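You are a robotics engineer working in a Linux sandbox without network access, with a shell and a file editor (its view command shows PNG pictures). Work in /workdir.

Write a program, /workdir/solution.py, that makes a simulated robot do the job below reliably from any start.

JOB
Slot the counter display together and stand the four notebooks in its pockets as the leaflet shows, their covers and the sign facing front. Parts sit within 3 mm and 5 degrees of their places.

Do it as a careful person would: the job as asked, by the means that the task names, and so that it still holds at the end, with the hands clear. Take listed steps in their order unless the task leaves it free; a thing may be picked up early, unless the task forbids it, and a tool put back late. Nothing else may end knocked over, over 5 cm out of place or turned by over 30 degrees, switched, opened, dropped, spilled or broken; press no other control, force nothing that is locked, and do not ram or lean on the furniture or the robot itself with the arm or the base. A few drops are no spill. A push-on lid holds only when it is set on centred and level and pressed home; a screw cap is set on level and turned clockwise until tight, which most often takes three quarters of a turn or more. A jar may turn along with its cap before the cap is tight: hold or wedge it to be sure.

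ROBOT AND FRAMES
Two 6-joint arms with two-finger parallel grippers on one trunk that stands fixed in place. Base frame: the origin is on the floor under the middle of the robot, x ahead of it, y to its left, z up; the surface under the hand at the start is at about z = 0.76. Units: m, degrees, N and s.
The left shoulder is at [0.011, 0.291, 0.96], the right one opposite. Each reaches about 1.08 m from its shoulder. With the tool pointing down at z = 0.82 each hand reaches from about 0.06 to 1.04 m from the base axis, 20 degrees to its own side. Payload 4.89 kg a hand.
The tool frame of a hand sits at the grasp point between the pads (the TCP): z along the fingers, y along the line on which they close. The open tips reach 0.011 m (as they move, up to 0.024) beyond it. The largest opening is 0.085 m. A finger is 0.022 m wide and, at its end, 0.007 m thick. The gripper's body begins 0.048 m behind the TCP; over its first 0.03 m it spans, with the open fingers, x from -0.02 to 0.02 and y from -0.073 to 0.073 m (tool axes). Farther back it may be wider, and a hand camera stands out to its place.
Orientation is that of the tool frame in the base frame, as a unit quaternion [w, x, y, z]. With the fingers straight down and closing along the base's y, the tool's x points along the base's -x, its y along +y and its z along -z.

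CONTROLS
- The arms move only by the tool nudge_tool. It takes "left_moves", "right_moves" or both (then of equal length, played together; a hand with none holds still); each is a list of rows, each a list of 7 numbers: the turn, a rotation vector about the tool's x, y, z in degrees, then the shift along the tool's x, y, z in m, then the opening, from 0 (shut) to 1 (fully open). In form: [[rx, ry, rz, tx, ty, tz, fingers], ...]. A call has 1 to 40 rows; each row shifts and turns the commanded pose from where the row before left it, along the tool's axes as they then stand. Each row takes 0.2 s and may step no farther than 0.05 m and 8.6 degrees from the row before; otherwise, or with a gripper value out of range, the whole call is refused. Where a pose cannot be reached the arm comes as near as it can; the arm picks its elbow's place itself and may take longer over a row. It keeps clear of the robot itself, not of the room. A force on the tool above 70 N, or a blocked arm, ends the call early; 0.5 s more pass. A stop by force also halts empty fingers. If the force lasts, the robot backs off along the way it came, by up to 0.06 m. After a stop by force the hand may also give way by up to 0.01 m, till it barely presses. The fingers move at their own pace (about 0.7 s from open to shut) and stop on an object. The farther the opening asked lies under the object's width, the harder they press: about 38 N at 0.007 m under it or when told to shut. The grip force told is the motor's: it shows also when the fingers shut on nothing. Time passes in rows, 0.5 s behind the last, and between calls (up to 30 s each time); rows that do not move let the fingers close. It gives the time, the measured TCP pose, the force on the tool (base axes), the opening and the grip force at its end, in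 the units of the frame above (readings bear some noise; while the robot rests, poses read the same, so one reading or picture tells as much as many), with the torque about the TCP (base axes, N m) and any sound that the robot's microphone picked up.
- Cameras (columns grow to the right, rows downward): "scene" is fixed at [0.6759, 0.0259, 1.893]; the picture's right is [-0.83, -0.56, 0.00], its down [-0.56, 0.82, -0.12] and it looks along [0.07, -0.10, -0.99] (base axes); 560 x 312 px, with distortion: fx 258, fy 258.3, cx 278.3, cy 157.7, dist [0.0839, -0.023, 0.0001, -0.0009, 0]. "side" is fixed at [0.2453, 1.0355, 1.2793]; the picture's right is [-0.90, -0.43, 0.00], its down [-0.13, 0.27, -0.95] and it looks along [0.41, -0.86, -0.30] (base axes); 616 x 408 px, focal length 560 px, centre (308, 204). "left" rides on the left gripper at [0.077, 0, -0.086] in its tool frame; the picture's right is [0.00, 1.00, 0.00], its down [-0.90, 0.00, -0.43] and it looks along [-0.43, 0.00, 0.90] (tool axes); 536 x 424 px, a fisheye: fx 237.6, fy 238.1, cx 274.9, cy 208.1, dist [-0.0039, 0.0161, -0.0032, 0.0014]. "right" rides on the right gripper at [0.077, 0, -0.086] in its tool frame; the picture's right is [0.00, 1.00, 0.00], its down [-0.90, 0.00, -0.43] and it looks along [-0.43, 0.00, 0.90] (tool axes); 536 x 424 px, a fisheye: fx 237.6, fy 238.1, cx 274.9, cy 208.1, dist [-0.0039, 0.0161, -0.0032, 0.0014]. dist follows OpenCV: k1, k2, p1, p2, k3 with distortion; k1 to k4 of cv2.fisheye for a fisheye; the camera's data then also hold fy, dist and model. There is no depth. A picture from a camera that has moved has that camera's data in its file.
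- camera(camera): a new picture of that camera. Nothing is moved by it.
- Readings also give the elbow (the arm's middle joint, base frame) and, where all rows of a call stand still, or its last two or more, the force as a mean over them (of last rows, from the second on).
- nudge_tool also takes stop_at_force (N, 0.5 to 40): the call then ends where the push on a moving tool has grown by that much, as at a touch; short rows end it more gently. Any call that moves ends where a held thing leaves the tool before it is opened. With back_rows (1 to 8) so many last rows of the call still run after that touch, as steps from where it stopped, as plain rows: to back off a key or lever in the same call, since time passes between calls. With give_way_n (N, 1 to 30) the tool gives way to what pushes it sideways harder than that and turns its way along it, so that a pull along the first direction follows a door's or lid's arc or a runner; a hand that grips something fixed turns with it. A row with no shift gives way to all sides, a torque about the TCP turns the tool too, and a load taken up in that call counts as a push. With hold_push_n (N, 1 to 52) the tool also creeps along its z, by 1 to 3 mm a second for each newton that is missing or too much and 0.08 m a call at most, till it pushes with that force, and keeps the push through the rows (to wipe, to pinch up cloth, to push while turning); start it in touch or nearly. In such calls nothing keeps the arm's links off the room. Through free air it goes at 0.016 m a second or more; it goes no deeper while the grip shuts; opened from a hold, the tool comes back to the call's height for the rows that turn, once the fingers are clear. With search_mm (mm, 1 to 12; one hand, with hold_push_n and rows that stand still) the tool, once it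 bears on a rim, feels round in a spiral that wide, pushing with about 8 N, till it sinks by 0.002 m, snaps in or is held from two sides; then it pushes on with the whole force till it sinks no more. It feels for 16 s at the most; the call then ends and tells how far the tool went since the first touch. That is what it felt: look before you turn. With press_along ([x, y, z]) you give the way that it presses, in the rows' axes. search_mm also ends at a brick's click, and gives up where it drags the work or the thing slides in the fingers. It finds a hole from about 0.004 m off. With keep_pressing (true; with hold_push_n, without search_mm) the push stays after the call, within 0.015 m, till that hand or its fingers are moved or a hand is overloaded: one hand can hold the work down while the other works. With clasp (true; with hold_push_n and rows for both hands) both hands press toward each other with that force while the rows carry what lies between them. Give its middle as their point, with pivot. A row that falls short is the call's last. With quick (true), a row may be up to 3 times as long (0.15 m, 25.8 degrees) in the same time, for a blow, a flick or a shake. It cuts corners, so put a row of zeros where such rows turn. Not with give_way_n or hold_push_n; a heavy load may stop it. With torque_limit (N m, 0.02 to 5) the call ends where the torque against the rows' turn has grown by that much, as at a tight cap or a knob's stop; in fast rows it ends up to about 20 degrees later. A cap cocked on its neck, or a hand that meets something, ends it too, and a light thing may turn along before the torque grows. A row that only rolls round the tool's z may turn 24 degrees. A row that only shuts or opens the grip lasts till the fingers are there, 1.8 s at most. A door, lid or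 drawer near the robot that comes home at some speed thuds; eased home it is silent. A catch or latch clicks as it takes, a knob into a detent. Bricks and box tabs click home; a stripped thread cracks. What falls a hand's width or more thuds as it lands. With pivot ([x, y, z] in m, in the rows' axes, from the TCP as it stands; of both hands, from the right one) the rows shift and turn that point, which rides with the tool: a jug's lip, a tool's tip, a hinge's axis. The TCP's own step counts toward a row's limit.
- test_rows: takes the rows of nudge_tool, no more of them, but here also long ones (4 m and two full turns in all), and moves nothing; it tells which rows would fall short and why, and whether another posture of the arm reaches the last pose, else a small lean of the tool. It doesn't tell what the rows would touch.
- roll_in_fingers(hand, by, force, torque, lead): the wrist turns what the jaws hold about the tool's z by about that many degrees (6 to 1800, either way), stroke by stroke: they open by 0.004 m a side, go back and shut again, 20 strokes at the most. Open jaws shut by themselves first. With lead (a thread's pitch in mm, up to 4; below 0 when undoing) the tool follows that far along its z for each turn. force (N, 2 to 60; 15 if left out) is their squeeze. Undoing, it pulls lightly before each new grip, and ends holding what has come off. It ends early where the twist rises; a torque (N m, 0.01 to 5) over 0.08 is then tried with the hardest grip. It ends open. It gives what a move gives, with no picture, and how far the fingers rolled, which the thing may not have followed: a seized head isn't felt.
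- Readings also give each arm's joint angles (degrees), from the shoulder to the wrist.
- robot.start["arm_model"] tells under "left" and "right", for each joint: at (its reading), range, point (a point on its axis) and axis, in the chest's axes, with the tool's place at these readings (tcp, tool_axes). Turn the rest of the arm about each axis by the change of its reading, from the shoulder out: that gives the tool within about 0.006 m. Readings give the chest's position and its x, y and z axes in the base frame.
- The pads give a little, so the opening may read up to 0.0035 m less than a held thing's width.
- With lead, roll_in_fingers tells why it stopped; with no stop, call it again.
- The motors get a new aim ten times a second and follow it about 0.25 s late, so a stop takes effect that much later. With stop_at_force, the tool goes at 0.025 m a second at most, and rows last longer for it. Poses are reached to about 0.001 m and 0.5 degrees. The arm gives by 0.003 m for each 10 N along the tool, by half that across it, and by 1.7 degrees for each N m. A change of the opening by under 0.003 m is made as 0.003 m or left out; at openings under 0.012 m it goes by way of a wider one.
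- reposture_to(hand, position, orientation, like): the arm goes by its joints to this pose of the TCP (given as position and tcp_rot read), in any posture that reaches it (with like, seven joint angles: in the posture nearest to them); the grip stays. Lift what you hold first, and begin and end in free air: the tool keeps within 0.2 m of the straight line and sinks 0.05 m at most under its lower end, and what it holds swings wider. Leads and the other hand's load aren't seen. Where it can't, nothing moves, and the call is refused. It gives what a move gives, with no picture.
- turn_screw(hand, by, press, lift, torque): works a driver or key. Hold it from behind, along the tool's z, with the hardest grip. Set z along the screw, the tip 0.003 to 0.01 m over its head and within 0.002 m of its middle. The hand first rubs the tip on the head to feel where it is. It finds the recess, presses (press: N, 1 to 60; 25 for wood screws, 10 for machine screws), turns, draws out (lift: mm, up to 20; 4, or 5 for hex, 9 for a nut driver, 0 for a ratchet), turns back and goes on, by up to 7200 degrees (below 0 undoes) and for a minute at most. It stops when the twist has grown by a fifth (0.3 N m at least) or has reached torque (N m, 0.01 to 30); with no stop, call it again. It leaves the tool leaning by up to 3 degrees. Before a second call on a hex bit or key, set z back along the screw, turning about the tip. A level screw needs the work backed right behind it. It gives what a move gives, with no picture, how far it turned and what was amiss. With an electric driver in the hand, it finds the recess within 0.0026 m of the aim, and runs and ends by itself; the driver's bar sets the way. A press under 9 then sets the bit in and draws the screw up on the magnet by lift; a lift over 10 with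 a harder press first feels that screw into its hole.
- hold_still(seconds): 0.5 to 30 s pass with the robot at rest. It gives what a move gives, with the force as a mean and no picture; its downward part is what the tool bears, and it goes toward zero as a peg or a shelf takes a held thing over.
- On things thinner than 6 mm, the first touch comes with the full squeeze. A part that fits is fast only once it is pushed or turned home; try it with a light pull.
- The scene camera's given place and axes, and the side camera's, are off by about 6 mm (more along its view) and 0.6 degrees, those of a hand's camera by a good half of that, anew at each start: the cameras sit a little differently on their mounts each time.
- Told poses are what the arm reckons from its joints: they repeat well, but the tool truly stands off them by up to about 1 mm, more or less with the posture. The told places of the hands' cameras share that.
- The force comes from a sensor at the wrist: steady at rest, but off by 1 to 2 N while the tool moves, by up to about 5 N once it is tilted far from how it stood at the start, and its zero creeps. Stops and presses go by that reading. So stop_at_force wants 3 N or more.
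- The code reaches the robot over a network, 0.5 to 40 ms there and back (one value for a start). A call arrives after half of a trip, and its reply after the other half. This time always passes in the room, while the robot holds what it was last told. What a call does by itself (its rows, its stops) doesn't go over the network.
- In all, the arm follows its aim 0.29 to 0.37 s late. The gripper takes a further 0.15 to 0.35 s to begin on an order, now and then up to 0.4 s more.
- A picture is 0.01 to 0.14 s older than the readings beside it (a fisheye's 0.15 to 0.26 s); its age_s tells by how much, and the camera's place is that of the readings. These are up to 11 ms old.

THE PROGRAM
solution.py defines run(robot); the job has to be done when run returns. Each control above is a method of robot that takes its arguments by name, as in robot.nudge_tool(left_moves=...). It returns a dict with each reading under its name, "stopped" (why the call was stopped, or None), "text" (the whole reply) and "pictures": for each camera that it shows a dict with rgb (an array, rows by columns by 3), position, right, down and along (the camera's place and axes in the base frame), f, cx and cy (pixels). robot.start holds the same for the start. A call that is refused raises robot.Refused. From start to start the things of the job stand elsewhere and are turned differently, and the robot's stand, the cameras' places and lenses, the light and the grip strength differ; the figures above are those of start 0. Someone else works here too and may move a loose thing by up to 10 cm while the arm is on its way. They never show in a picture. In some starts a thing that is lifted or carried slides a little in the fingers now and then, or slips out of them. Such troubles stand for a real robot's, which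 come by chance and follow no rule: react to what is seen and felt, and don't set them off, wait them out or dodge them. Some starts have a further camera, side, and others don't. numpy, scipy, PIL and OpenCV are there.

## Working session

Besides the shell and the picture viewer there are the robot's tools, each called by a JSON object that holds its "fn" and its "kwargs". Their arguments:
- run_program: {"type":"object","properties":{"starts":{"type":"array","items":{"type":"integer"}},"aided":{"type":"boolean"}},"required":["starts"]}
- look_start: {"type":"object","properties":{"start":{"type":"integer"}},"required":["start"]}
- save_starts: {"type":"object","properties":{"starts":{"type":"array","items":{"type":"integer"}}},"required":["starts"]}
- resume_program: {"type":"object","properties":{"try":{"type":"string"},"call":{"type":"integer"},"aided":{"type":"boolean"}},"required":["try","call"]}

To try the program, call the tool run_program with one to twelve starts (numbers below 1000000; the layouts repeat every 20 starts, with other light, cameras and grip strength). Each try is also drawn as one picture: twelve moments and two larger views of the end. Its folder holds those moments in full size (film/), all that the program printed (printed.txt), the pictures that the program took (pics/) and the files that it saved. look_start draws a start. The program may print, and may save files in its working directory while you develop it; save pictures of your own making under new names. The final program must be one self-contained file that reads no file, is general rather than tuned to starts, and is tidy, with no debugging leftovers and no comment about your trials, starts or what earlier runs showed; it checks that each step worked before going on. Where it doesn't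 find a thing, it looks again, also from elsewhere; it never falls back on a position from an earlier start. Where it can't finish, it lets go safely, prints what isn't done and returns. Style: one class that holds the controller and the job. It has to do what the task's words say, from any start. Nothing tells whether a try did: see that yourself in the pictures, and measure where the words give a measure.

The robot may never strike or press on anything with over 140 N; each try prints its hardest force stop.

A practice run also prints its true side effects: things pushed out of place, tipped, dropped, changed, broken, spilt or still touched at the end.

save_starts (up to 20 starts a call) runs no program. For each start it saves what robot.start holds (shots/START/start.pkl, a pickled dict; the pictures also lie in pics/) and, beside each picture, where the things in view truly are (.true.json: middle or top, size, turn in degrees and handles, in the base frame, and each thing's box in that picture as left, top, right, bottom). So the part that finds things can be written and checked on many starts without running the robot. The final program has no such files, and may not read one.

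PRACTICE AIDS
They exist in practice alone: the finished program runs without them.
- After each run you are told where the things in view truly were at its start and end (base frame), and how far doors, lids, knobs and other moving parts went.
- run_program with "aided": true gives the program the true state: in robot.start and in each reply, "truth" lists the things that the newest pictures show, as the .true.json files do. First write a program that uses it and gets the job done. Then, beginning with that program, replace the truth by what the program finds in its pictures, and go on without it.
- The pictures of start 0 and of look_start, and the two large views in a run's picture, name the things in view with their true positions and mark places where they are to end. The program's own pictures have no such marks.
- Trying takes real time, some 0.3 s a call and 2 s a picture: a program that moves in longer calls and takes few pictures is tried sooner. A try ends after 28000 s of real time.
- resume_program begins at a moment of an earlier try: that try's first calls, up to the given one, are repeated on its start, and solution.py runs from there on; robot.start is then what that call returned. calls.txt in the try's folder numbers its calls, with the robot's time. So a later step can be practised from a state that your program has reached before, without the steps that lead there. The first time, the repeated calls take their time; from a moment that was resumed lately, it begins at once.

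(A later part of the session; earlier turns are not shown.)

```bash
cd /workdir && wc -l src/*.py && cat src/a_geo.py src/b_robot.py
```

```text
  268 src/a_geo.py
  203 src/b_robot.py
  272 src/c_vis.py
  488 src/d_ctl.py
  373 src/e_job.py
  234 src/z_dbg.py
 1838 total
"""Slot the counter display together and stand the four notebooks in its pockets.

The kit is modelled as extruded outlines. The hand cameras are calibrated on the display's
base; racks and parts are found by their colours and measured by their edges. One hand
sets each part while the other watches, and every step is checked in new pictures.
"""
from functools import lru_cache
from itertools import islice
from types import SimpleNamespace as Record

import cv2
import numpy as np
from scipy.spatial.distance import cdist
from scipy.spatial.transform import Rotation

MM = 0.001
DEG = np.pi / 180
HANDS = ("left", "right")
OTHER = {"left": "right", "right": "left"}
SIDE = {"left": 1, "right": -1}
TABLE = 0.76
FULL_GAP = 0.0853
UP = np.array([0.0, 0.0, 1.0])


# ---------------------------------------------------------------- poses

def frame(place=(0, 0, 0), axes=None):
    pose = np.eye(4)
    pose[:3, 3] = place
    if axes is not None:
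        pose[:3, :3] = axes
    return pose


def shift(x=0.0, y=0.0, z=0.0):
    return frame((x, y, z))


def turn(axis, degrees):
    return frame(axes=Rotation.from_euler(axis, degrees, degrees=True).as_matrix())


def inverse(pose):
    return np.linalg.inv(pose)


def carry(pose, points):
    """Points moved by a pose, or by each pose of a stack."""
    if pose.ndim == 3:
        return points @ pose[:, :3, :3].transpose(0, 2, 1) + pose[:, None, :3, 3]
    return np.asarray(points) @ pose[:3, :3].T + pose[:3, 3]


def to_pose(step):
    """Pose (or stack of poses) from shifts followed by rotation vectors."""
    step = np.asarray(step, float)
    pose = np.zeros(step.shape[:-1] + (4, 4))
    pose[..., :3, :3] = Rotation.from_rotvec(step[..., 3:]).as_matrix()
    pose[..., :3, 3] = step[..., :3]
    pose[..., 3, 3] = 1
    return pose


def to_step(pose):
    return np.r_[pose[:3, 3], Rotation.from_matrix(pose[:3, :3]).as_rotvec()]


def apart(first, second):
    """Distance (m) and angle (degrees) between two poses."""
    step = to_step(inverse(first) @ second)
    return np.linalg.norm(step[:3]), np.linalg.norm(step[3:]) / DEG


def turned(poses, pose):
    """Angles (radians) by which each pose of a stack is turned from one pose."""
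    return np.arccos(np.clip((np.sum(poses[:, :3, :3] * pose[:3, :3], (1, 2)) - 1) / 2, -1, 1))


def between(first, second, share):
    return first @ to_pose(to_step(inverse(first) @ second) * share)


def unit(vectors):
    return vectors / (np.linalg.norm(vectors, axis=-1, keepdims=True) + 1e-12)


def spread(shifts, turns):
    """Six standard deviations from mm and degrees."""
    return np.r_[np.broadcast_to(shifts, 3) * MM, np.broadcast_to(turns, 3) * DEG]


def lattice(*axes):
    return np.stack(np.meshgrid(*axes, indexing="ij"), -1).reshape(-1, len(axes))


def around(limit, step):
    count = int(round(limit / step))
    return np.arange(-count, count + 1) * step


def middles(low, high, step):
    count = max(1, int(round((high - low) / step)))
    return low + (np.arange(count) + 0.5) * (high - low) / count


DOWN = frame(axes=np.diag([-1.0, 1.0, -1.0]))


# ---------------------------------------------------------------- shapes

CELL = 0.25 * MM
RIM = 12


def solid(outline, y0, y1):
    """An outline in x and z (counter-clockwise) extruded along y, with its distance field."""
    low, high = outline.min(0), outline.max(0)
    field = None
    if len(outline) > 4:
        size = np.ceil((high - low) / CELL).astype(int) + 2 * RIM + 1
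        mask = np.zeros(size[::-1], np.uint8)
        cv2.fillPoly(mask, [np.round((outline - low) / CELL).astype(np.int32) + RIM], 1)
        outside = cv2.distanceTransform(1 - mask, cv2.DIST_L2, 5)
        field = (outside - np.maximum(cv2.distanceTransform(mask, cv2.DIST_L2, 5) - 1, 0)) * CELL
    return Record(low=np.array([low[0], y0, low[1]]), high=np.array([high[0], y1, high[1]]),
                  field=field)


def outline_distance(block, x, z):
    rows, columns = block.field.shape
    column = np.clip((x - block.low[0]) / CELL + RIM + 0.5, 0, columns - 1).astype(int)
    row = np.clip((z - block.low[2]) / CELL + RIM + 0.5, 0, rows - 1).astype(int)
    return block.field[row, column]


def solid_distance(block, points):
    beyond = np.maximum(block.low - points, points - block.high)
    flat = np.maximum(beyond[..., 0], beyond[..., 2])
    if block.field is not None:
        flat = np.maximum(flat, outline_distance(block, points[..., 0], points[..., 2]))
    corner = np.hypot(np.maximum(beyond[..., 0], 0), np.maximum(beyond[..., 2], 0))
    flat = np.where(flat > 0, np.maximum(flat, corner), flat)
    across = beyond[..., 1]
    return (np.hypot(np.maximum(flat, 0), np.maximum(across, 0))
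            + np.minimum(np.maximum(flat, across), 0))


def edge_samples(start, end, normal, other_normal, step=3 * MM):
    """Rows of point, direction and the two faces' normals along one edge."""
    start, end = np.asarray(start, float), np.asarray(end, float)
    length = np.linalg.norm(end - start)
    way = (end - start) / length
    return [[start + way * along, way, normal, other_normal]
            for along in middles(0.5 * MM, length - 0.5 * MM, step)]


def prism(outline_mm, y0_mm, y1_mm, colour, rim_colour=None):
    """A shape: solids, samples along the edges, and coloured samples on the faces."""
    outline, y0, y1 = np.array(outline_mm, float) * MM, y0_mm * MM, y1_mm * MM
    block = solid(outline, y0, y1)
    corners = np.insert(outline, 1, 0, axis=1)
    ways = unit(np.roll(corners, -1, 0) - corners)
    outward = np.stack([ways[:, 2], ways[:, 1], -ways[:, 0]], 1)
    across = np.array([0.0, 1.0, 0.0])
    step = 5 * MM
    edges, skin, colours = [], [], []
    for i, (a, b) in enumerate(zip(corners, np.roll(corners, -1, 0))):
        edges += edge_samples(a + y0 * across, b + y0 * across, outward[i], -across)
        edges += edge_samples(a + y1 * across, b + y1 * across, outward[i], across)
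        if outward[i] @ ways[i - 1] > 0.3:
            edges += edge_samples(a + y0 * across, a + y1 * across, outward[i], outward[i - 1])
        for along, y in lattice(middles(0, np.linalg.norm(b - a), step), middles(y0, y1, step)):
            skin.append([a + along * ways[i] + y * across, outward[i]])
            colours.append(rim_colour or colour)
    for x, z in lattice(middles(block.low[0], block.high[0], step),
                        middles(block.low[2], block.high[2], step)):
        if block.field is None or outline_distance(block, x, z) < -MM:
            skin += [[(x, y0, z), -across], [(x, y1, z), across]]
            colours += [colour, colour]
    return Record(solids=[block], low=block.low, high=block.high, edges=np.array(edges),
                  skin=np.array(skin), colours=np.array(colours), two_tone=rim_colour is not None)


def box(x, y, z, colour, rim_colour=None):
    return prism([(x[0], z[0]), (x[1], z[0]), (x[1], z[1]), (x[0], z[1])], *y, colour, rim_colour)


def joined(*shapes):
    return Record(solids=[block for shape in shapes for block in shape.solids],
                  low=np.min([shape.low for shape in shapes], 0),
                  high=np.max([shape.high for shape in shapes], 0),
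                  edges=np.concatenate([shape.edges for shape in shapes]),
                  skin=np.concatenate([shape.skin for shape in shapes]),
                  colours=np.concatenate([shape.colours for shape in shapes]), two_tone=False)


# ---------------------------------------------------------------- the kit (mm)

BASE_TOP = 20
RISER_TOP = 50
TAB = 16
HALF_SLOT = 2.3
CHEEK_PLACES = (103, 0, -103)
CHEEK_SLOTS = {"low panel": (-32, 20), "medium panel": (-16, 28), "tall panel": (0, 36),
               "sign": (30, 40)}
PANEL_HEIGHTS = {"low panel": 55, "medium panel": 80, "tall panel": 105, "sign": 225}
# A little ahead of its pocket's middle a notebook has no room to stay leaning.
POCKETS = {"green": (-24.25, -51.5, BASE_TOP), "red": (-24.25, 51.5, BASE_TOP),
           "purple": (-8.25, -51.5, RISER_TOP), "orange": (-8.25, 51.5, RISER_TOP)}
RACK_FLOOR = 8


def base_shape():
    shape = joined(box((-60, 60), (-125, 125), (0, BASE_TOP), "blue"),
                   box((-11.8, -4.2), (14.5, 88.5), (BASE_TOP, RISER_TOP), "wood"),
                   box((-11.8, -4.2), (-88.5, -14.5), (BASE_TOP, RISER_TOP), "wood"))
    slots = []
    for y in CHEEK_PLACES:
        corners = MM * np.array([(-25.3, y - HALF_SLOT, BASE_TOP), (25.3, y - HALF_SLOT, BASE_TOP),
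                                 (25.3, y + HALF_SLOT, BASE_TOP), (-25.3, y + HALF_SLOT, BASE_TOP)])
        for a, b in zip(corners, np.roll(corners, -1, 0)):
            slots += edge_samples(a, b, UP, UP)
    shape.edges = np.concatenate([shape.edges[shape.edges[:, 0, 2] > 5 * MM], slots])
    return shape


def cheek_shape():
    def top(x):
        return min(96, 50 + 0.762 * (x + 46))

    outline = [(-46, TAB), (-25, TAB), (-25, 4), (-22.5, 0), (22.5, 0), (25, 4), (25, TAB),
               (46, TAB), (46, 92), (44, 96)]
    for x, depth in reversed(CHEEK_SLOTS.values()):
        back, front = x + HALF_SLOT, x - HALF_SLOT
        outline += [(back + 2, top(back)), (back, top(back) - 4), (back, TAB + depth),
                    (front, TAB + depth), (front, top(front) - 4), (front - 2, top(front))]
    return prism(outline + [(-44, 50), (-46, 46)], -2, 2, "wood")


def panel_shape(name):
    height, depth = PANEL_HEIGHTS[name], CHEEK_SLOTS[name][1]
    outline = [(-118, 4), (-116, 0)]
    for x in sorted(CHEEK_PLACES):
        left, right = x - HALF_SLOT, x + HALF_SLOT
        outline += [(left - 2, 0), (left, 4), (left, depth), (right, depth), (right, 4),
                    (right + 2, 0)]
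    outline += [(116, 0), (118, 4), (118, height - 6), (112, height), (-112, height),
                (-118, height - 6)]
    return prism(outline, -2, 2, "blue" if name == "sign" else "white")


def notebook_shape(colour):
    """A notebook; on the left its covers end within the spiral."""
    shape = box((-47, 47), (-3.5, 3.5), (0, 146), colour, "white")
    spine = [edge_samples((-41.5 * MM, 3.5 * MM * side, 0), (-41.5 * MM, 3.5 * MM * side, 0.146),
                          (0, side, 0), (0, side, 0)) for side in (-1, 1)]
    shape.edges = np.concatenate([shape.edges[shape.edges[:, 0, 0] > -38 * MM], *spine])
    shape.colours[shape.skin[:, 0, 0] < -38 * MM] = "any"
    return shape


def rack_shape(half_width, half_length, height, seats, half_gap):
    """A wooden floor with blocks between the seats."""
    walls = [seats[0] - 15] + [y + s * half_gap for y in seats for s in (-1, 1)] + [seats[-1] + 15]
    floor = box((-half_width, half_width), (-half_length, half_length), (0, RACK_FLOOR), "wood")
    return joined(floor, *[box((-half_width, half_width), ends, (RACK_FLOOR, height), "wood")
                           for ends in zip(walls[::2], walls[1::2])])


# ---------------------------------------------------------------- the robot's body

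LEVERS = np.array([0.8, 0.7, 0.5, 0.35, 0.3, 0.15])


def finger_tip(gap):
    """How far the finger tips reach beyond the TCP at this opening."""
    return -0.033 + np.sqrt(0.0575 ** 2 - (gap / 2 - 0.0057) ** 2)


@lru_cache(maxsize=None)
def gripper_balls(gap):
    """The hand with its camera as balls (x, y, z, radius) in the tool frame."""
    tip, pad = finger_tip(gap), gap / 2
    knuckle = np.array([pad + 0.0075, tip - 0.0445])
    hinge = knuckle + (0.018, -0.0065)
    swing = 0.8 * (1 - gap / FULL_GAP) - 0.12
    crank = np.array([0.0306 + 0.0317 * np.cos(swing), -0.0835 + 0.0317 * np.sin(swing)])
    links = [((pad + 0.0037, tip - 0.0037), (pad + 0.0037, tip - 0.034), 0.011, 0.0042),
             ((pad + 0.007, tip - 0.011), knuckle + (0.005, 0), 0.0085, 0.005),
             (knuckle, hinge, 0.0135, 0.0075),
             ((0.0132, -0.0775), knuckle, 0.0195, 0.0068),
             (hinge, crank, 0.0135, 0.0075),
             ((0.0306, -0.0835), crank, 0.0135, 0.0095)]
    balls = []
    for start, end, half_width, radius in links:
        count = int(np.linalg.norm(np.subtract(end, start)) / (1.3 * radius)) + 2
        inner = half_width - 0.8 * radius
        for y, z in np.linspace(start, end, count):
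            for x in np.linspace(-inner, inner, int(2 * inner / (1.4 * radius)) + 2):
                balls += [(x, y, z, radius), (x, -y, z, radius)]
    balls += [(0.029 * np.cos(a), 0.029 * np.sin(a), -0.071, 0.012) for a in np.arange(16) * np.pi / 8]
    balls.append((0, 0, -0.085, 0.027))
    balls += [(0, 0, z, 0.042) for z in (-0.108, -0.125, -0.15)]
    balls += [(-0.03, 0, -0.125, 0.032), (0.055, 0, -0.115, 0.015), (0.086, 0, -0.104, 0.027)]
    return np.array(balls)


def arm_geometry(model, chest):
    """Joint axes and link sizes of an arm with three parallel joints between two others."""
    used = [i for i, axis in enumerate(model["axis"]) if np.linalg.norm(axis) > 0.5]
    points = carry(chest, np.array(model["point"])[used])
    axes = unit(np.array(model["axis"])[used] @ chest[:3, :3].T)
    u, _, v = np.linalg.svd(np.array(model["tool_axes"]).T)
    tool = chest @ frame(model["tcp"], u @ v)
    normal = axes[1]
    wrist = points[5] + tool[:3, 2] * ((points[4] - points[5]) @ tool[:3, 2])
    in_plane = np.eye(3) - np.outer(normal, normal)
    upper, lower = in_plane @ (points[2] - points[1]), in_plane @ (points[3] - points[2])
    return Record(used=used, points=points, axes=axes, tool=tool, upper=upper, lower=lower,
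                  at=np.array(model["at"])[used] * DEG, limits=np.array(model["range"])[used] * DEG,
                  wrist=wrist, hand=(tool[:3, 3] - wrist) @ tool[:3, 2],
                  offset=(wrist - points[0]) @ normal, knuckle=(wrist - points[3]) @ axes[4])


def forward(arm, joints):
    """Tool poses and the links' balls for a stack of joint angles."""
    pose = np.tile(np.eye(4), (len(joints), 1, 1))
    stages = []
    for i in range(6):
        step = to_pose(np.outer(joints[:, i] - arm.at[i], np.r_[0, 0, 0, arm.axes[i]]))
        step[:, :3, 3] = arm.points[i] - step[:, :3, :3] @ arm.points[i]
        pose = pose @ step
        stages.append(pose)
    point, normal, down = arm.points, arm.axes[1], arm.tool[:3, 2]
    outward = normal * np.sign(arm.offset)
    elbow = point[1] + arm.upper
    links = [(1, point[1], elbow, 7, 0.065), (2, elbow, point[2], 2, 0.07),
             (2, point[2], point[3], 8, 0.05),
             (2, point[3] - 0.03 * outward, point[4], 4, 0.052),
             (3, point[4] - 0.025 * np.sign(arm.knuckle) * arm.axes[4], arm.wrist, 4, 0.052),
             (4, arm.wrist - 0.025 * down, arm.wrist + 0.06 * down, 3, 0.052)]
    balls = [np.concatenate([carry(stages[stage], np.linspace(a, b, count)),
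                             np.full((len(joints), count, 1), radius)], 2)
             for stage, a, b, count, radius in links]
    return pose @ arm.tool, np.concatenate(balls, 1)


def angle_about(axis, first, second):
    along = np.sum(first * axis, -1) * np.sum(second * axis, -1)
    return np.arctan2(np.sum(np.cross(first, second) * axis, -1),
                      np.sum(first * second, -1) - along)


def spun(axis, angles, vectors):
    return Rotation.from_rotvec(axis * angles[:, None]).apply(vectors)


def solve_joints(arm, poses):
    """Joint angles (in the posture of the start) for a stack of tool poses, and their ease.

    The ease is the least distance, in degrees, from a joint's limit or a singular posture;
    it is negative where the pose is out of reach."""
    axes, down = arm.axes, poses[:, :3, 2]
    wrist = poses[:, :3, 3] - arm.hand * down

    def heading(place):
        offset = place - arm.points[0]
        radius = np.linalg.norm(np.cross(offset, axes[0]), axis=-1)
        side = np.sign(np.cross(axes[0], arm.lower) @ axes[1])
        return (angle_about(axes[0], arm.wrist - arm.points[0], offset)
                - side * np.arcsin(np.clip(arm.offset / radius, -1, 1)))

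    pan = heading(wrist) - heading(arm.wrist)
    wrist = spun(axes[0], -pan, wrist - arm.points[0]) + arm.points[0]
    down, across = spun(axes[0], -pan, down), spun(axes[0], -pan, poses[:, :3, 0])
    normal, down0 = axes[1], arm.tool[:3, 2]
    swivel = unit(np.cross(normal, down)) * np.sign(np.cross(normal, down0) @ axes[4])
    reach = wrist - arm.knuckle * swivel - arm.points[1]
    reach -= np.outer(reach @ normal, normal)
    a, b = np.linalg.norm(arm.upper), np.linalg.norm(arm.lower)
    cosine = (np.sum(reach ** 2, 1) - a * a - b * b) / (2 * a * b)
    bend0 = angle_about(axes[2], arm.upper, arm.lower)
    bend = np.sign(bend0) * np.arccos(np.clip(cosine, -1, 1)) - bend0
    lift = angle_about(normal, arm.upper + spun(axes[2], bend, arm.lower), reach)
    pitch = angle_about(normal, axes[4], swivel)
    nod = (pitch - lift - bend * (axes[2] @ normal)) * (axes[3] @ normal)
    down, across = spun(normal, -pitch, down), spun(normal, -pitch, across)
    wag = angle_about(axes[4], down0, down)
    roll = angle_about(axes[5], arm.tool[:3, 0], spun(axes[4], -wag, across))
    centre = arm.limits.mean(1)
    joints = arm.at + np.stack([pan, lift, bend, nod, wag, roll], 1)
    joints = (joints - centre + np.pi) % (2 * np.pi) - np.pi + centre
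    ease = np.minimum(joints - arm.limits[:, 0], arm.limits[:, 1] - joints).min(1) / DEG
    ease = np.minimum(ease, np.arccos(np.abs(np.cos(joints[:, 4]))) / DEG - 12)
    return joints, np.where(cosine < 1, ease, -1)


def placed(poses, balls):
    """Balls carried by a pose or by a stack of poses."""
    centres = carry(poses, balls[:, :3])
    return np.concatenate([centres, np.broadcast_to(balls[:, 3:], centres.shape[:-1] + (1,))], -1)


def body_clearance(balls, body, far=0.06):
    """The least distance to a body, up to far, from a set of balls or from each of a stack."""
    local = carry(inverse(body.pose), balls[..., :3])
    beyond = np.maximum(body.shape.low - local, local - body.shape.high)
    near = np.maximum(np.maximum(beyond[..., 0], beyond[..., 1]), beyond[..., 2]) - balls[..., 3] < far
    room = np.full(near.shape, far)
    if near.any():
        distances = [solid_distance(block, local[near]) for block in body.shape.solids]
        room[near] = np.minimum(far, np.min(distances, 0) - balls[near][:, 3])
    return room.min(-1)


def ball_clearance(balls, others, far=0.06):
    """The least distance to other balls, up to far, from a set of balls or from each of a stack."""
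    def near(first, second):
        low, high = (second[:, :3] - second[:, 3:]).min(0), (second[:, :3] + second[:, 3:]).max(0)
        return np.maximum(low - first[..., :3], first[..., :3] - high).max(-1) - first[..., 3] < far

    room = np.full(balls.shape[:-1], far)
    others = others[near(others, balls.reshape(-1, 4))]
    close = near(balls, others) if len(others) else False
    if np.any(close):
        distances = (cdist(balls[close][:, :3], others[:, :3]) - others[:, 3]).min(1)
        room[close] = np.minimum(far, distances - balls[close][:, 3])
    return room.min(-1)


def find_way(start, goal, samples, free_between):
    """Corners of a free way between two sets of joint angles, grown from both ends; or None."""
    trees = [[start]], [[goal]]
    for sample in samples:
        chains = [min(tree, key=lambda chain: np.linalg.norm((chain[-1] - sample) * LEVERS))
                  for tree in trees]
        linked = [free_between(chain[-1], sample) for chain in chains]
        if all(linked):
            way = chains[0] + [sample] + chains[1][::-1]
            for i in 2 * list(range(len(way) - 2, 0, -1)):
                if i < len(way) - 1 and free_between(way[i - 1], way[i + 1]):
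                    del way[i]
            return way
        for tree, chain, link in zip(trees, chains, linked):
            if link:
                tree.append(chain + [sample])
    return None


def face_grasps(shape):
    """Tool poses, in a plate's frame, that pinch its faces, and the share of each pad in touch."""
    block = shape.solids[0]
    size = block.high - block.low
    step = 6 * MM if size[0] < 0.1 else 10 * MM
    spots = lattice(around(block.high[0] + step, step), block.high[2] + 8 * MM
                    - np.arange(0, size[2] + 16 * MM, 4 * MM))
    pad = np.insert(lattice(middles(-0.011, 0.011, 4 * MM), middles(-0.0135, 0.024, 4 * MM)), 1, 0, 1)
    palm = np.array([(x, 0, -0.056) for x in around(0.04, 0.01)]
                    + [(x, 0, -0.068) for x in around(0.036, 0.012) + 0.084])
    poses, shares = [], []
    for lean, flip in lattice(np.arange(-180, 180, 15), (0, 180)):
        tools = np.tile(turn("y", lean) @ DOWN @ turn("z", flip), (len(spots), 1, 1))
        tools[:, [0, 2], 3] = spots
        share = np.mean(solid_distance(block, carry(tools, pad)) < 0, 1)
        free = solid_distance(block, carry(tools, palm)).min(1) > 5 * MM
        entry = solid_distance(block, carry(tools, np.array([[0, 0, -0.012]])))[:, 0] > -8 * MM
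        keep = free & entry & (share > 0.33)
        poses.append(tools[keep])
        shares.append(share[keep])
    return np.concatenate(poses), np.concatenate(shares)
```

```bash
cd /workdir && cat src/c_vis.py
```

```text
# ---------------------------------------------------------------- pictures

def project(lens, points):
    """Pixels of points given in the axes of a fisheye camera."""
    radius = np.hypot(points[..., 0], points[..., 1]) + 1e-12
    angle = np.arctan2(radius, points[..., 2])
    square, k = angle * angle, lens["dist"]
    scale = angle * (1 + square * (k[0] + square * (k[1] + square * (k[2] + square * k[3])))) / radius
    return np.stack([lens["f"] * points[..., 0] * scale + lens["cx"],
                     lens["fy"] * points[..., 1] * scale + lens["cy"]], -1)


def in_picture(lens, pixels):
    rows, columns = lens["rgb"].shape[:2]
    x, y = pixels[..., 0], pixels[..., 1]
    return ((x > 4) & (x < columns - 5) & (y > 4) & (y < rows - 5)
            & (np.hypot(x - lens["cx"], y - lens["cy"]) < 1.07 * lens["f"]))


def hidden(eye, points, bodies, balls):
    """Which points the bodies or the balls hide from the eye."""
    covered = np.zeros(len(points), bool)
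    for body in bodies:
        local = inverse(body.pose)
        start = carry(local, eye)
        rays = carry(local, points) - start
        rays[np.abs(rays) < 1e-9] = 1e-9
        for block in body.shape.solids:
            near, far = (block.low + CELL - start) / rays, (block.high - CELL - start) / rays
            enter = np.maximum(np.minimum(near, far).max(1), 0)
            leave = np.minimum(np.maximum(near, far).min(1), 1)
            hit = np.nonzero(enter < leave)[0]
            if block.field is not None and len(hit):
                along = enter[hit, None] + (leave - enter)[hit, None] * np.linspace(0, 1, 24)
                depth = outline_distance(block, start[0] + along * rays[hit, :1],
                                         start[2] + along * rays[hit, 2:])
                hit = hit[(depth < -1.5 * CELL).any(1)]
            covered[hit] = True
    centres, radii = balls[:, :3] - eye, balls[:, 3]
    square = np.sum(centres ** 2, 1) - radii ** 2
    centres, square = centres[square > 0], square[square > 0]
    free = np.nonzero(~covered)[0]
    lengths = np.linalg.norm(points[free] - eye, axis=1)
    along = unit(points[free] - eye) @ centres.T
    covered[free] = ((along > np.sqrt(square)) & (along < lengths[:, None])).any(1)
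    return covered


# Hue (degrees) and saturation ranges after white balance.
TINTS = {"wood": (33, 15, 0.26, 0.68), "orange": (30, 14, 0.68, 1.1), "blue": (229, 20, 0.24, 1.1),
         "green": (126, 30, 0.24, 1.1), "purple": (317, 18, 0.32, 1.1), "red": (355, 14, 0.45, 1.1),
         "white": (0, 200, -0.1, 0.23), "table": (0, 200, -0.1, 0.1)}
BINS = 8
GAMMA = 1.3


def tint_maps(rgb):
    """How well each pixel matches each of the kit's colours."""
    smooth = cv2.GaussianBlur(rgb.astype(np.float32), (0, 0), 0.6)
    _, saturation, value = cv2.split(cv2.cvtColor(smooth, cv2.COLOR_RGB2HSV))
    pale = (saturation < 0.25) & (value < 248)
    pale &= value >= 0.7 * np.percentile(value[pale], 95)
    white = np.median(smooth[pale], 0)
    hue, saturation, value = cv2.split(cv2.cvtColor(smooth / white, cv2.COLOR_RGB2HSV))
    maps = {}
    for name, (centre, width, least, most) in TINTS.items():
        off = np.abs((hue - centre + 180) % 360 - 180)
        floor = 0.35 if least < 0 else 0.12
        terms = ((width - off) / 6, (saturation - least) / 0.08, (most - saturation) / 0.08,
                 (value - floor) / 0.1)
        maps[name] = np.prod([np.clip(0.5 + term, 0, 1) for term in terms], 0)
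    maps["any"] = np.full_like(value, 0.5)
    return maps


def ridge_maps(rgb):
    """Edge strength from 0 to 1 for each direction: sharp, and widened for coarse searches."""
    smooth = cv2.GaussianBlur(rgb.astype(np.float32), (0, 0), 0.7)
    gx, gy = (cv2.Sobel(smooth, cv2.CV_32F, *order) / 8 for order in ((1, 0), (0, 1)))
    total = np.sqrt(np.sum(gx * gx + gy * gy, 2)) + 1e-6
    sharp = []
    for angle in np.arange(BINS) * np.pi / BINS:
        across = np.linalg.norm(gx * np.float32(np.cos(angle)) + gy * np.float32(np.sin(angle)), axis=2)
        sharp.append(total ** 2 / (total ** 2 + 60) * (across / total) ** 6)
    wide = [cv2.GaussianBlur(cv2.dilate(layer, np.ones((3, 3))), (0, 0), 1.5) for layer in sharp]
    return np.stack(sharp), np.stack(wide)


def camera_pose(picture):
    u, _, v = np.linalg.svd(np.array([picture[key] for key in ("right", "down", "along")]).T)
    return frame(picture["position"], u @ v)


def make_view(picture, mount, balls):
    tints = tint_maps(picture["rgb"])
    return Record(lens=picture, told=camera_pose(picture), mount=mount, slack=np.eye(4), balls=balls,
                  image=picture["rgb"].astype(np.float32), names=list(tints),
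                  tints=np.stack(list(tints.values())), ridges=ridge_maps(picture["rgb"]))


def eye_of(view):
    return view.told @ view.mount.pose @ view.slack


def family(body, bodies):
    return [body] + [other for other in bodies if other.on is body]


def relocate(body, pose, bodies):
    """Put a body, with all that stands on it, at a pose."""
    change = pose @ inverse(body.pose)
    for member in family(body, bodies):
        member.pose = change @ member.pose


def seen_edges(view, body, bodies, limit=None):
    """Visible edge samples of a body: points, pixels, normals in the picture, and weights."""
    edges = body.shape.edges
    edges = edges[::1 + len(edges) // limit] if limit else edges
    eye = eye_of(view)
    points = carry(body.pose, edges[:, 0])
    way, first, second = (edges[:, i] @ body.pose[:3, :3].T for i in (1, 2, 3))
    toward = unit(eye[:3, 3] - points)
    facing = np.stack([np.sum(first * toward, 1), np.sum(second * toward, 1)])
    outline = facing.min(0) < 0
    pixels = project(view.lens, carry(inverse(eye), points))
    along = project(view.lens, carry(inverse(eye), points + MM * way)) - pixels
    length = np.linalg.norm(along, axis=1)
    distinct = facing[1] > -0.3 if body.shape.two_tone else outline | (facing.min(0) > 0.35)
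    keep = (facing.max(0) > 0) & distinct & (length > 0.2) & in_picture(view.lens, pixels)
    keep[keep] = ~hidden(eye[:3, 3], points[keep], bodies, view.balls)
    normals = unit(along)[:, ::-1] * (1, -1)
    weights = np.where(outline | body.shape.two_tone, 1.0, 0.5) * np.minimum(length, 1.5)
    return points[keep], pixels[keep], normals[keep], weights[keep]


def vagueness(view, body, bodies):
    """How uncertain a view would leave the place of a plate's foot within its plane (mm a pixel)."""
    points, pixels, normals, weights = seen_edges(view, body, bodies)
    steps = np.diag(spread(1, 1))[[0, 2, 4]]
    changes = inverse(eye_of(view)) @ body.pose @ to_pose(steps) @ inverse(body.pose)
    slopes = np.sum((project(view.lens, carry(changes, points)) - pixels) * normals, 2)
    return np.sqrt(np.trace(inverse((slopes * weights) @ slopes.T + 0.1 * np.eye(3))))


def seen_skin(view, body, bodies, limit):
    """Visible samples of a body's faces, with their colours and how squarely they show."""
    eye = eye_of(view)
    points = carry(body.pose, body.shape.skin[:, 0])
    facing = np.sum(body.shape.skin[:, 1] @ body.pose[:3, :3].T * unit(eye[:3, 3] - points), 1)
    keep = np.nonzero((facing > 0.05) & (points[:, 2] > TABLE + 3 * MM))[0]
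    stride = max(1.0, len(keep) / limit)
    keep = np.random.default_rng(0).permutation(keep)[:limit]
    keep = keep[~hidden(eye[:3, 3], points[keep], bodies, view.balls)]
    keep = keep[in_picture(view.lens, project(view.lens, carry(inverse(eye), points[keep])))]
    return points[keep], body.shape.colours[keep], facing[keep] * stride


def look_up(view, maps, layers, points, changes):
    """Values of the maps at points, for each change of their pose."""
    pixels = project(view.lens, carry(inverse(eye_of(view)) @ changes, points))
    column = np.clip(pixels[..., 0] + 0.5, 0, maps.shape[2] - 1).astype(int)
    row = np.clip(pixels[..., 1] + 0.5, 0, maps.shape[1] - 1).astype(int)
    return maps[layers, row, column]


def agreement(views, members, bodies, changes, coarse=False):
    """How well colours and edges match, from 0 to 1, if the members are moved by each change."""
    sums = np.zeros((2, len(changes)))
    totals = np.full((2, 1), 1e-6)
    limit = (500 if coarse else 1600) // len(members)
    for view in views:
        for body in members:
            points, colours, weights = seen_skin(view, body, bodies, limit // 2)
            layers = np.array([view.names.index(colour) for colour in colours], int)
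            sums[0] += look_up(view, view.tints, layers, points, changes) @ weights
            totals[0] += weights.sum()
            points, _, normals, weights = seen_edges(view, body, bodies, limit)
            weights = weights * (1 + len(body.shape.edges) // limit)
            layers = np.round(np.arctan2(normals[:, 1], normals[:, 0]) / np.pi * BINS).astype(int)
            sums[1] += look_up(view, view.ridges[coarse], layers % BINS, points, changes) @ weights
            totals[1] += weights.sum()
    return sums / (totals + 10)


def search(views, body, bodies, steps, pivot=np.eye(4), coarse=False):
    """Move a body by the best of the steps (about a pivot in its frame); give the score."""
    centre = body.pose @ pivot
    changes = centre @ to_pose(steps) @ inverse(centre)
    scores = agreement(views, family(body, bodies), bodies, changes, coarse).mean(0)
    relocate(body, changes[scores.argmax()] @ body.pose, bodies)
    return scores.max()


def match_edges(view, body, bodies, reach):
    """Edge samples of a body with the places where the picture shows them."""
    points, pixels, normals, weights = seen_edges(view, body, bodies)
    if not len(points):
        return points, pixels, normals, weights, 0.0
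    offsets = around(reach + 1, 0.25)
    lines = pixels[:, None] + offsets[:, None] * normals[:, None]
    profile = 0
    for aside in (-1, 0, 1):
        where = (lines + aside * normals[:, None, ::-1] * (1, -1)).astype(np.float32)
        profile = profile + cv2.remap(view.image, where[..., 0], where[..., 1], cv2.INTER_CUBIC) / 3
    profile = 255 * (np.maximum(profile, 0) / 255) ** GAMMA
    slope = np.linalg.norm(profile[:, 4:] - profile[:, :-4], axis=2)
    offsets = offsets[2:-2]
    peaks = (slope[:, 1:-1] >= slope[:, :-2]) & (slope[:, 1:-1] > slope[:, 2:])
    merit = peaks * np.sqrt(slope[:, 1:-1]) * np.exp(-(offsets[1:-1] / reach) ** 2)
    best, rows = merit.argmax(1) + 1, np.arange(len(points))
    before, peak, after = (slope[rows, best + k] for k in (-1, 0, 1))
    found = offsets[best] + 0.125 * (before - after) / np.minimum(before - 2 * peak + after, -1e-6)
    strength = (merit.max(1) > 0) * peak ** 2 / (peak ** 2 + 100)
    return points, pixels + found[:, None] * normals, normals, weights * strength, weights.sum()


def refine(views, measured, bodies, free, reaches=(3, 2, 1.5, 1.5)):
    """Fit poses to the edges of the measured bodies.

    free lists (thing, spread, expected pose): a thing is a body (its pose is relative to what
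    it stands on), a view (its camera's slack) or a camera mount. Each measured body is given
    its support, the share of its visible edges that the pictures bear out."""
    column = {id(thing): 6 * i for i, (thing, _, _) in enumerate(free)}
    size = 6 * len(free)

    def rigid(gradient, points, pose):
        local, gradient = carry(inverse(pose), points), gradient @ pose[:3, :3]
        return np.hstack([gradient, np.cross(local, gradient)])

    def present(thing):
        if hasattr(thing, "slack"):
            return thing.slack
        return thing.pose if thing.on is None else inverse(thing.on.pose) @ thing.pose

    for reach in reaches:
        matches = []
        for view in views:
            for body in measured:
                points, *rest = match_edges(view, body, bodies, reach)
                matches.append((view, body, carry(inverse(body.pose), points), *rest))
        for _ in range(3):
            normal, pull = np.zeros((size, size)), np.zeros(size)
            tally = {id(body): np.zeros(2) for body in measured}
            for view, body, local, found, normals, weights, total in matches:
                eye, points = eye_of(view), carry(body.pose, local)
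                probes = carry(inverse(eye), points + 1e-5 * np.eye(4, 3, -1)[:, None])
                misses = np.sum((project(view.lens, probes) - found) * normals, 2)
                miss, gradient = misses[0], (misses[1:] - misses[0]).T / 1e-5
                jacobian = np.zeros((len(points), size))
                for thing, sign in ((body, 1), (body.on, 1), (view, -1), (view.mount, -1)):
                    if id(thing) in column:
                        at = column[id(thing)]
                        jacobian[:, at:at + 6] = sign * rigid(gradient, points,
                                                              thing.pose if sign > 0 else eye)
                trust = weights / (1 + (miss / (0.3 * reach)) ** 2)
                normal += jacobian.T @ (jacobian * trust[:, None])
                pull -= jacobian.T @ (miss * trust)
                tally[id(body)] += weights @ (np.abs(miss) < 0.8), total
            for thing, sigma, expected in free:
                at = slice(column[id(thing)], column[id(thing)] + 6)
                normal[at, at] += np.diag(1 / sigma ** 2)
                pull[at] -= to_step(inverse(expected) @ present(thing)) / sigma ** 2
            for (thing, _, _), step in zip(free, np.linalg.solve(normal, pull).reshape(-1, 6)):
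                if hasattr(thing, "slack"):
                    thing.slack = thing.slack @ to_pose(step)
                else:
                    relocate(thing, thing.pose @ to_pose(step), bodies)
    for body in measured:
        body.support = tally[id(body)][0] / (tally[id(body)][1] + 10)
```

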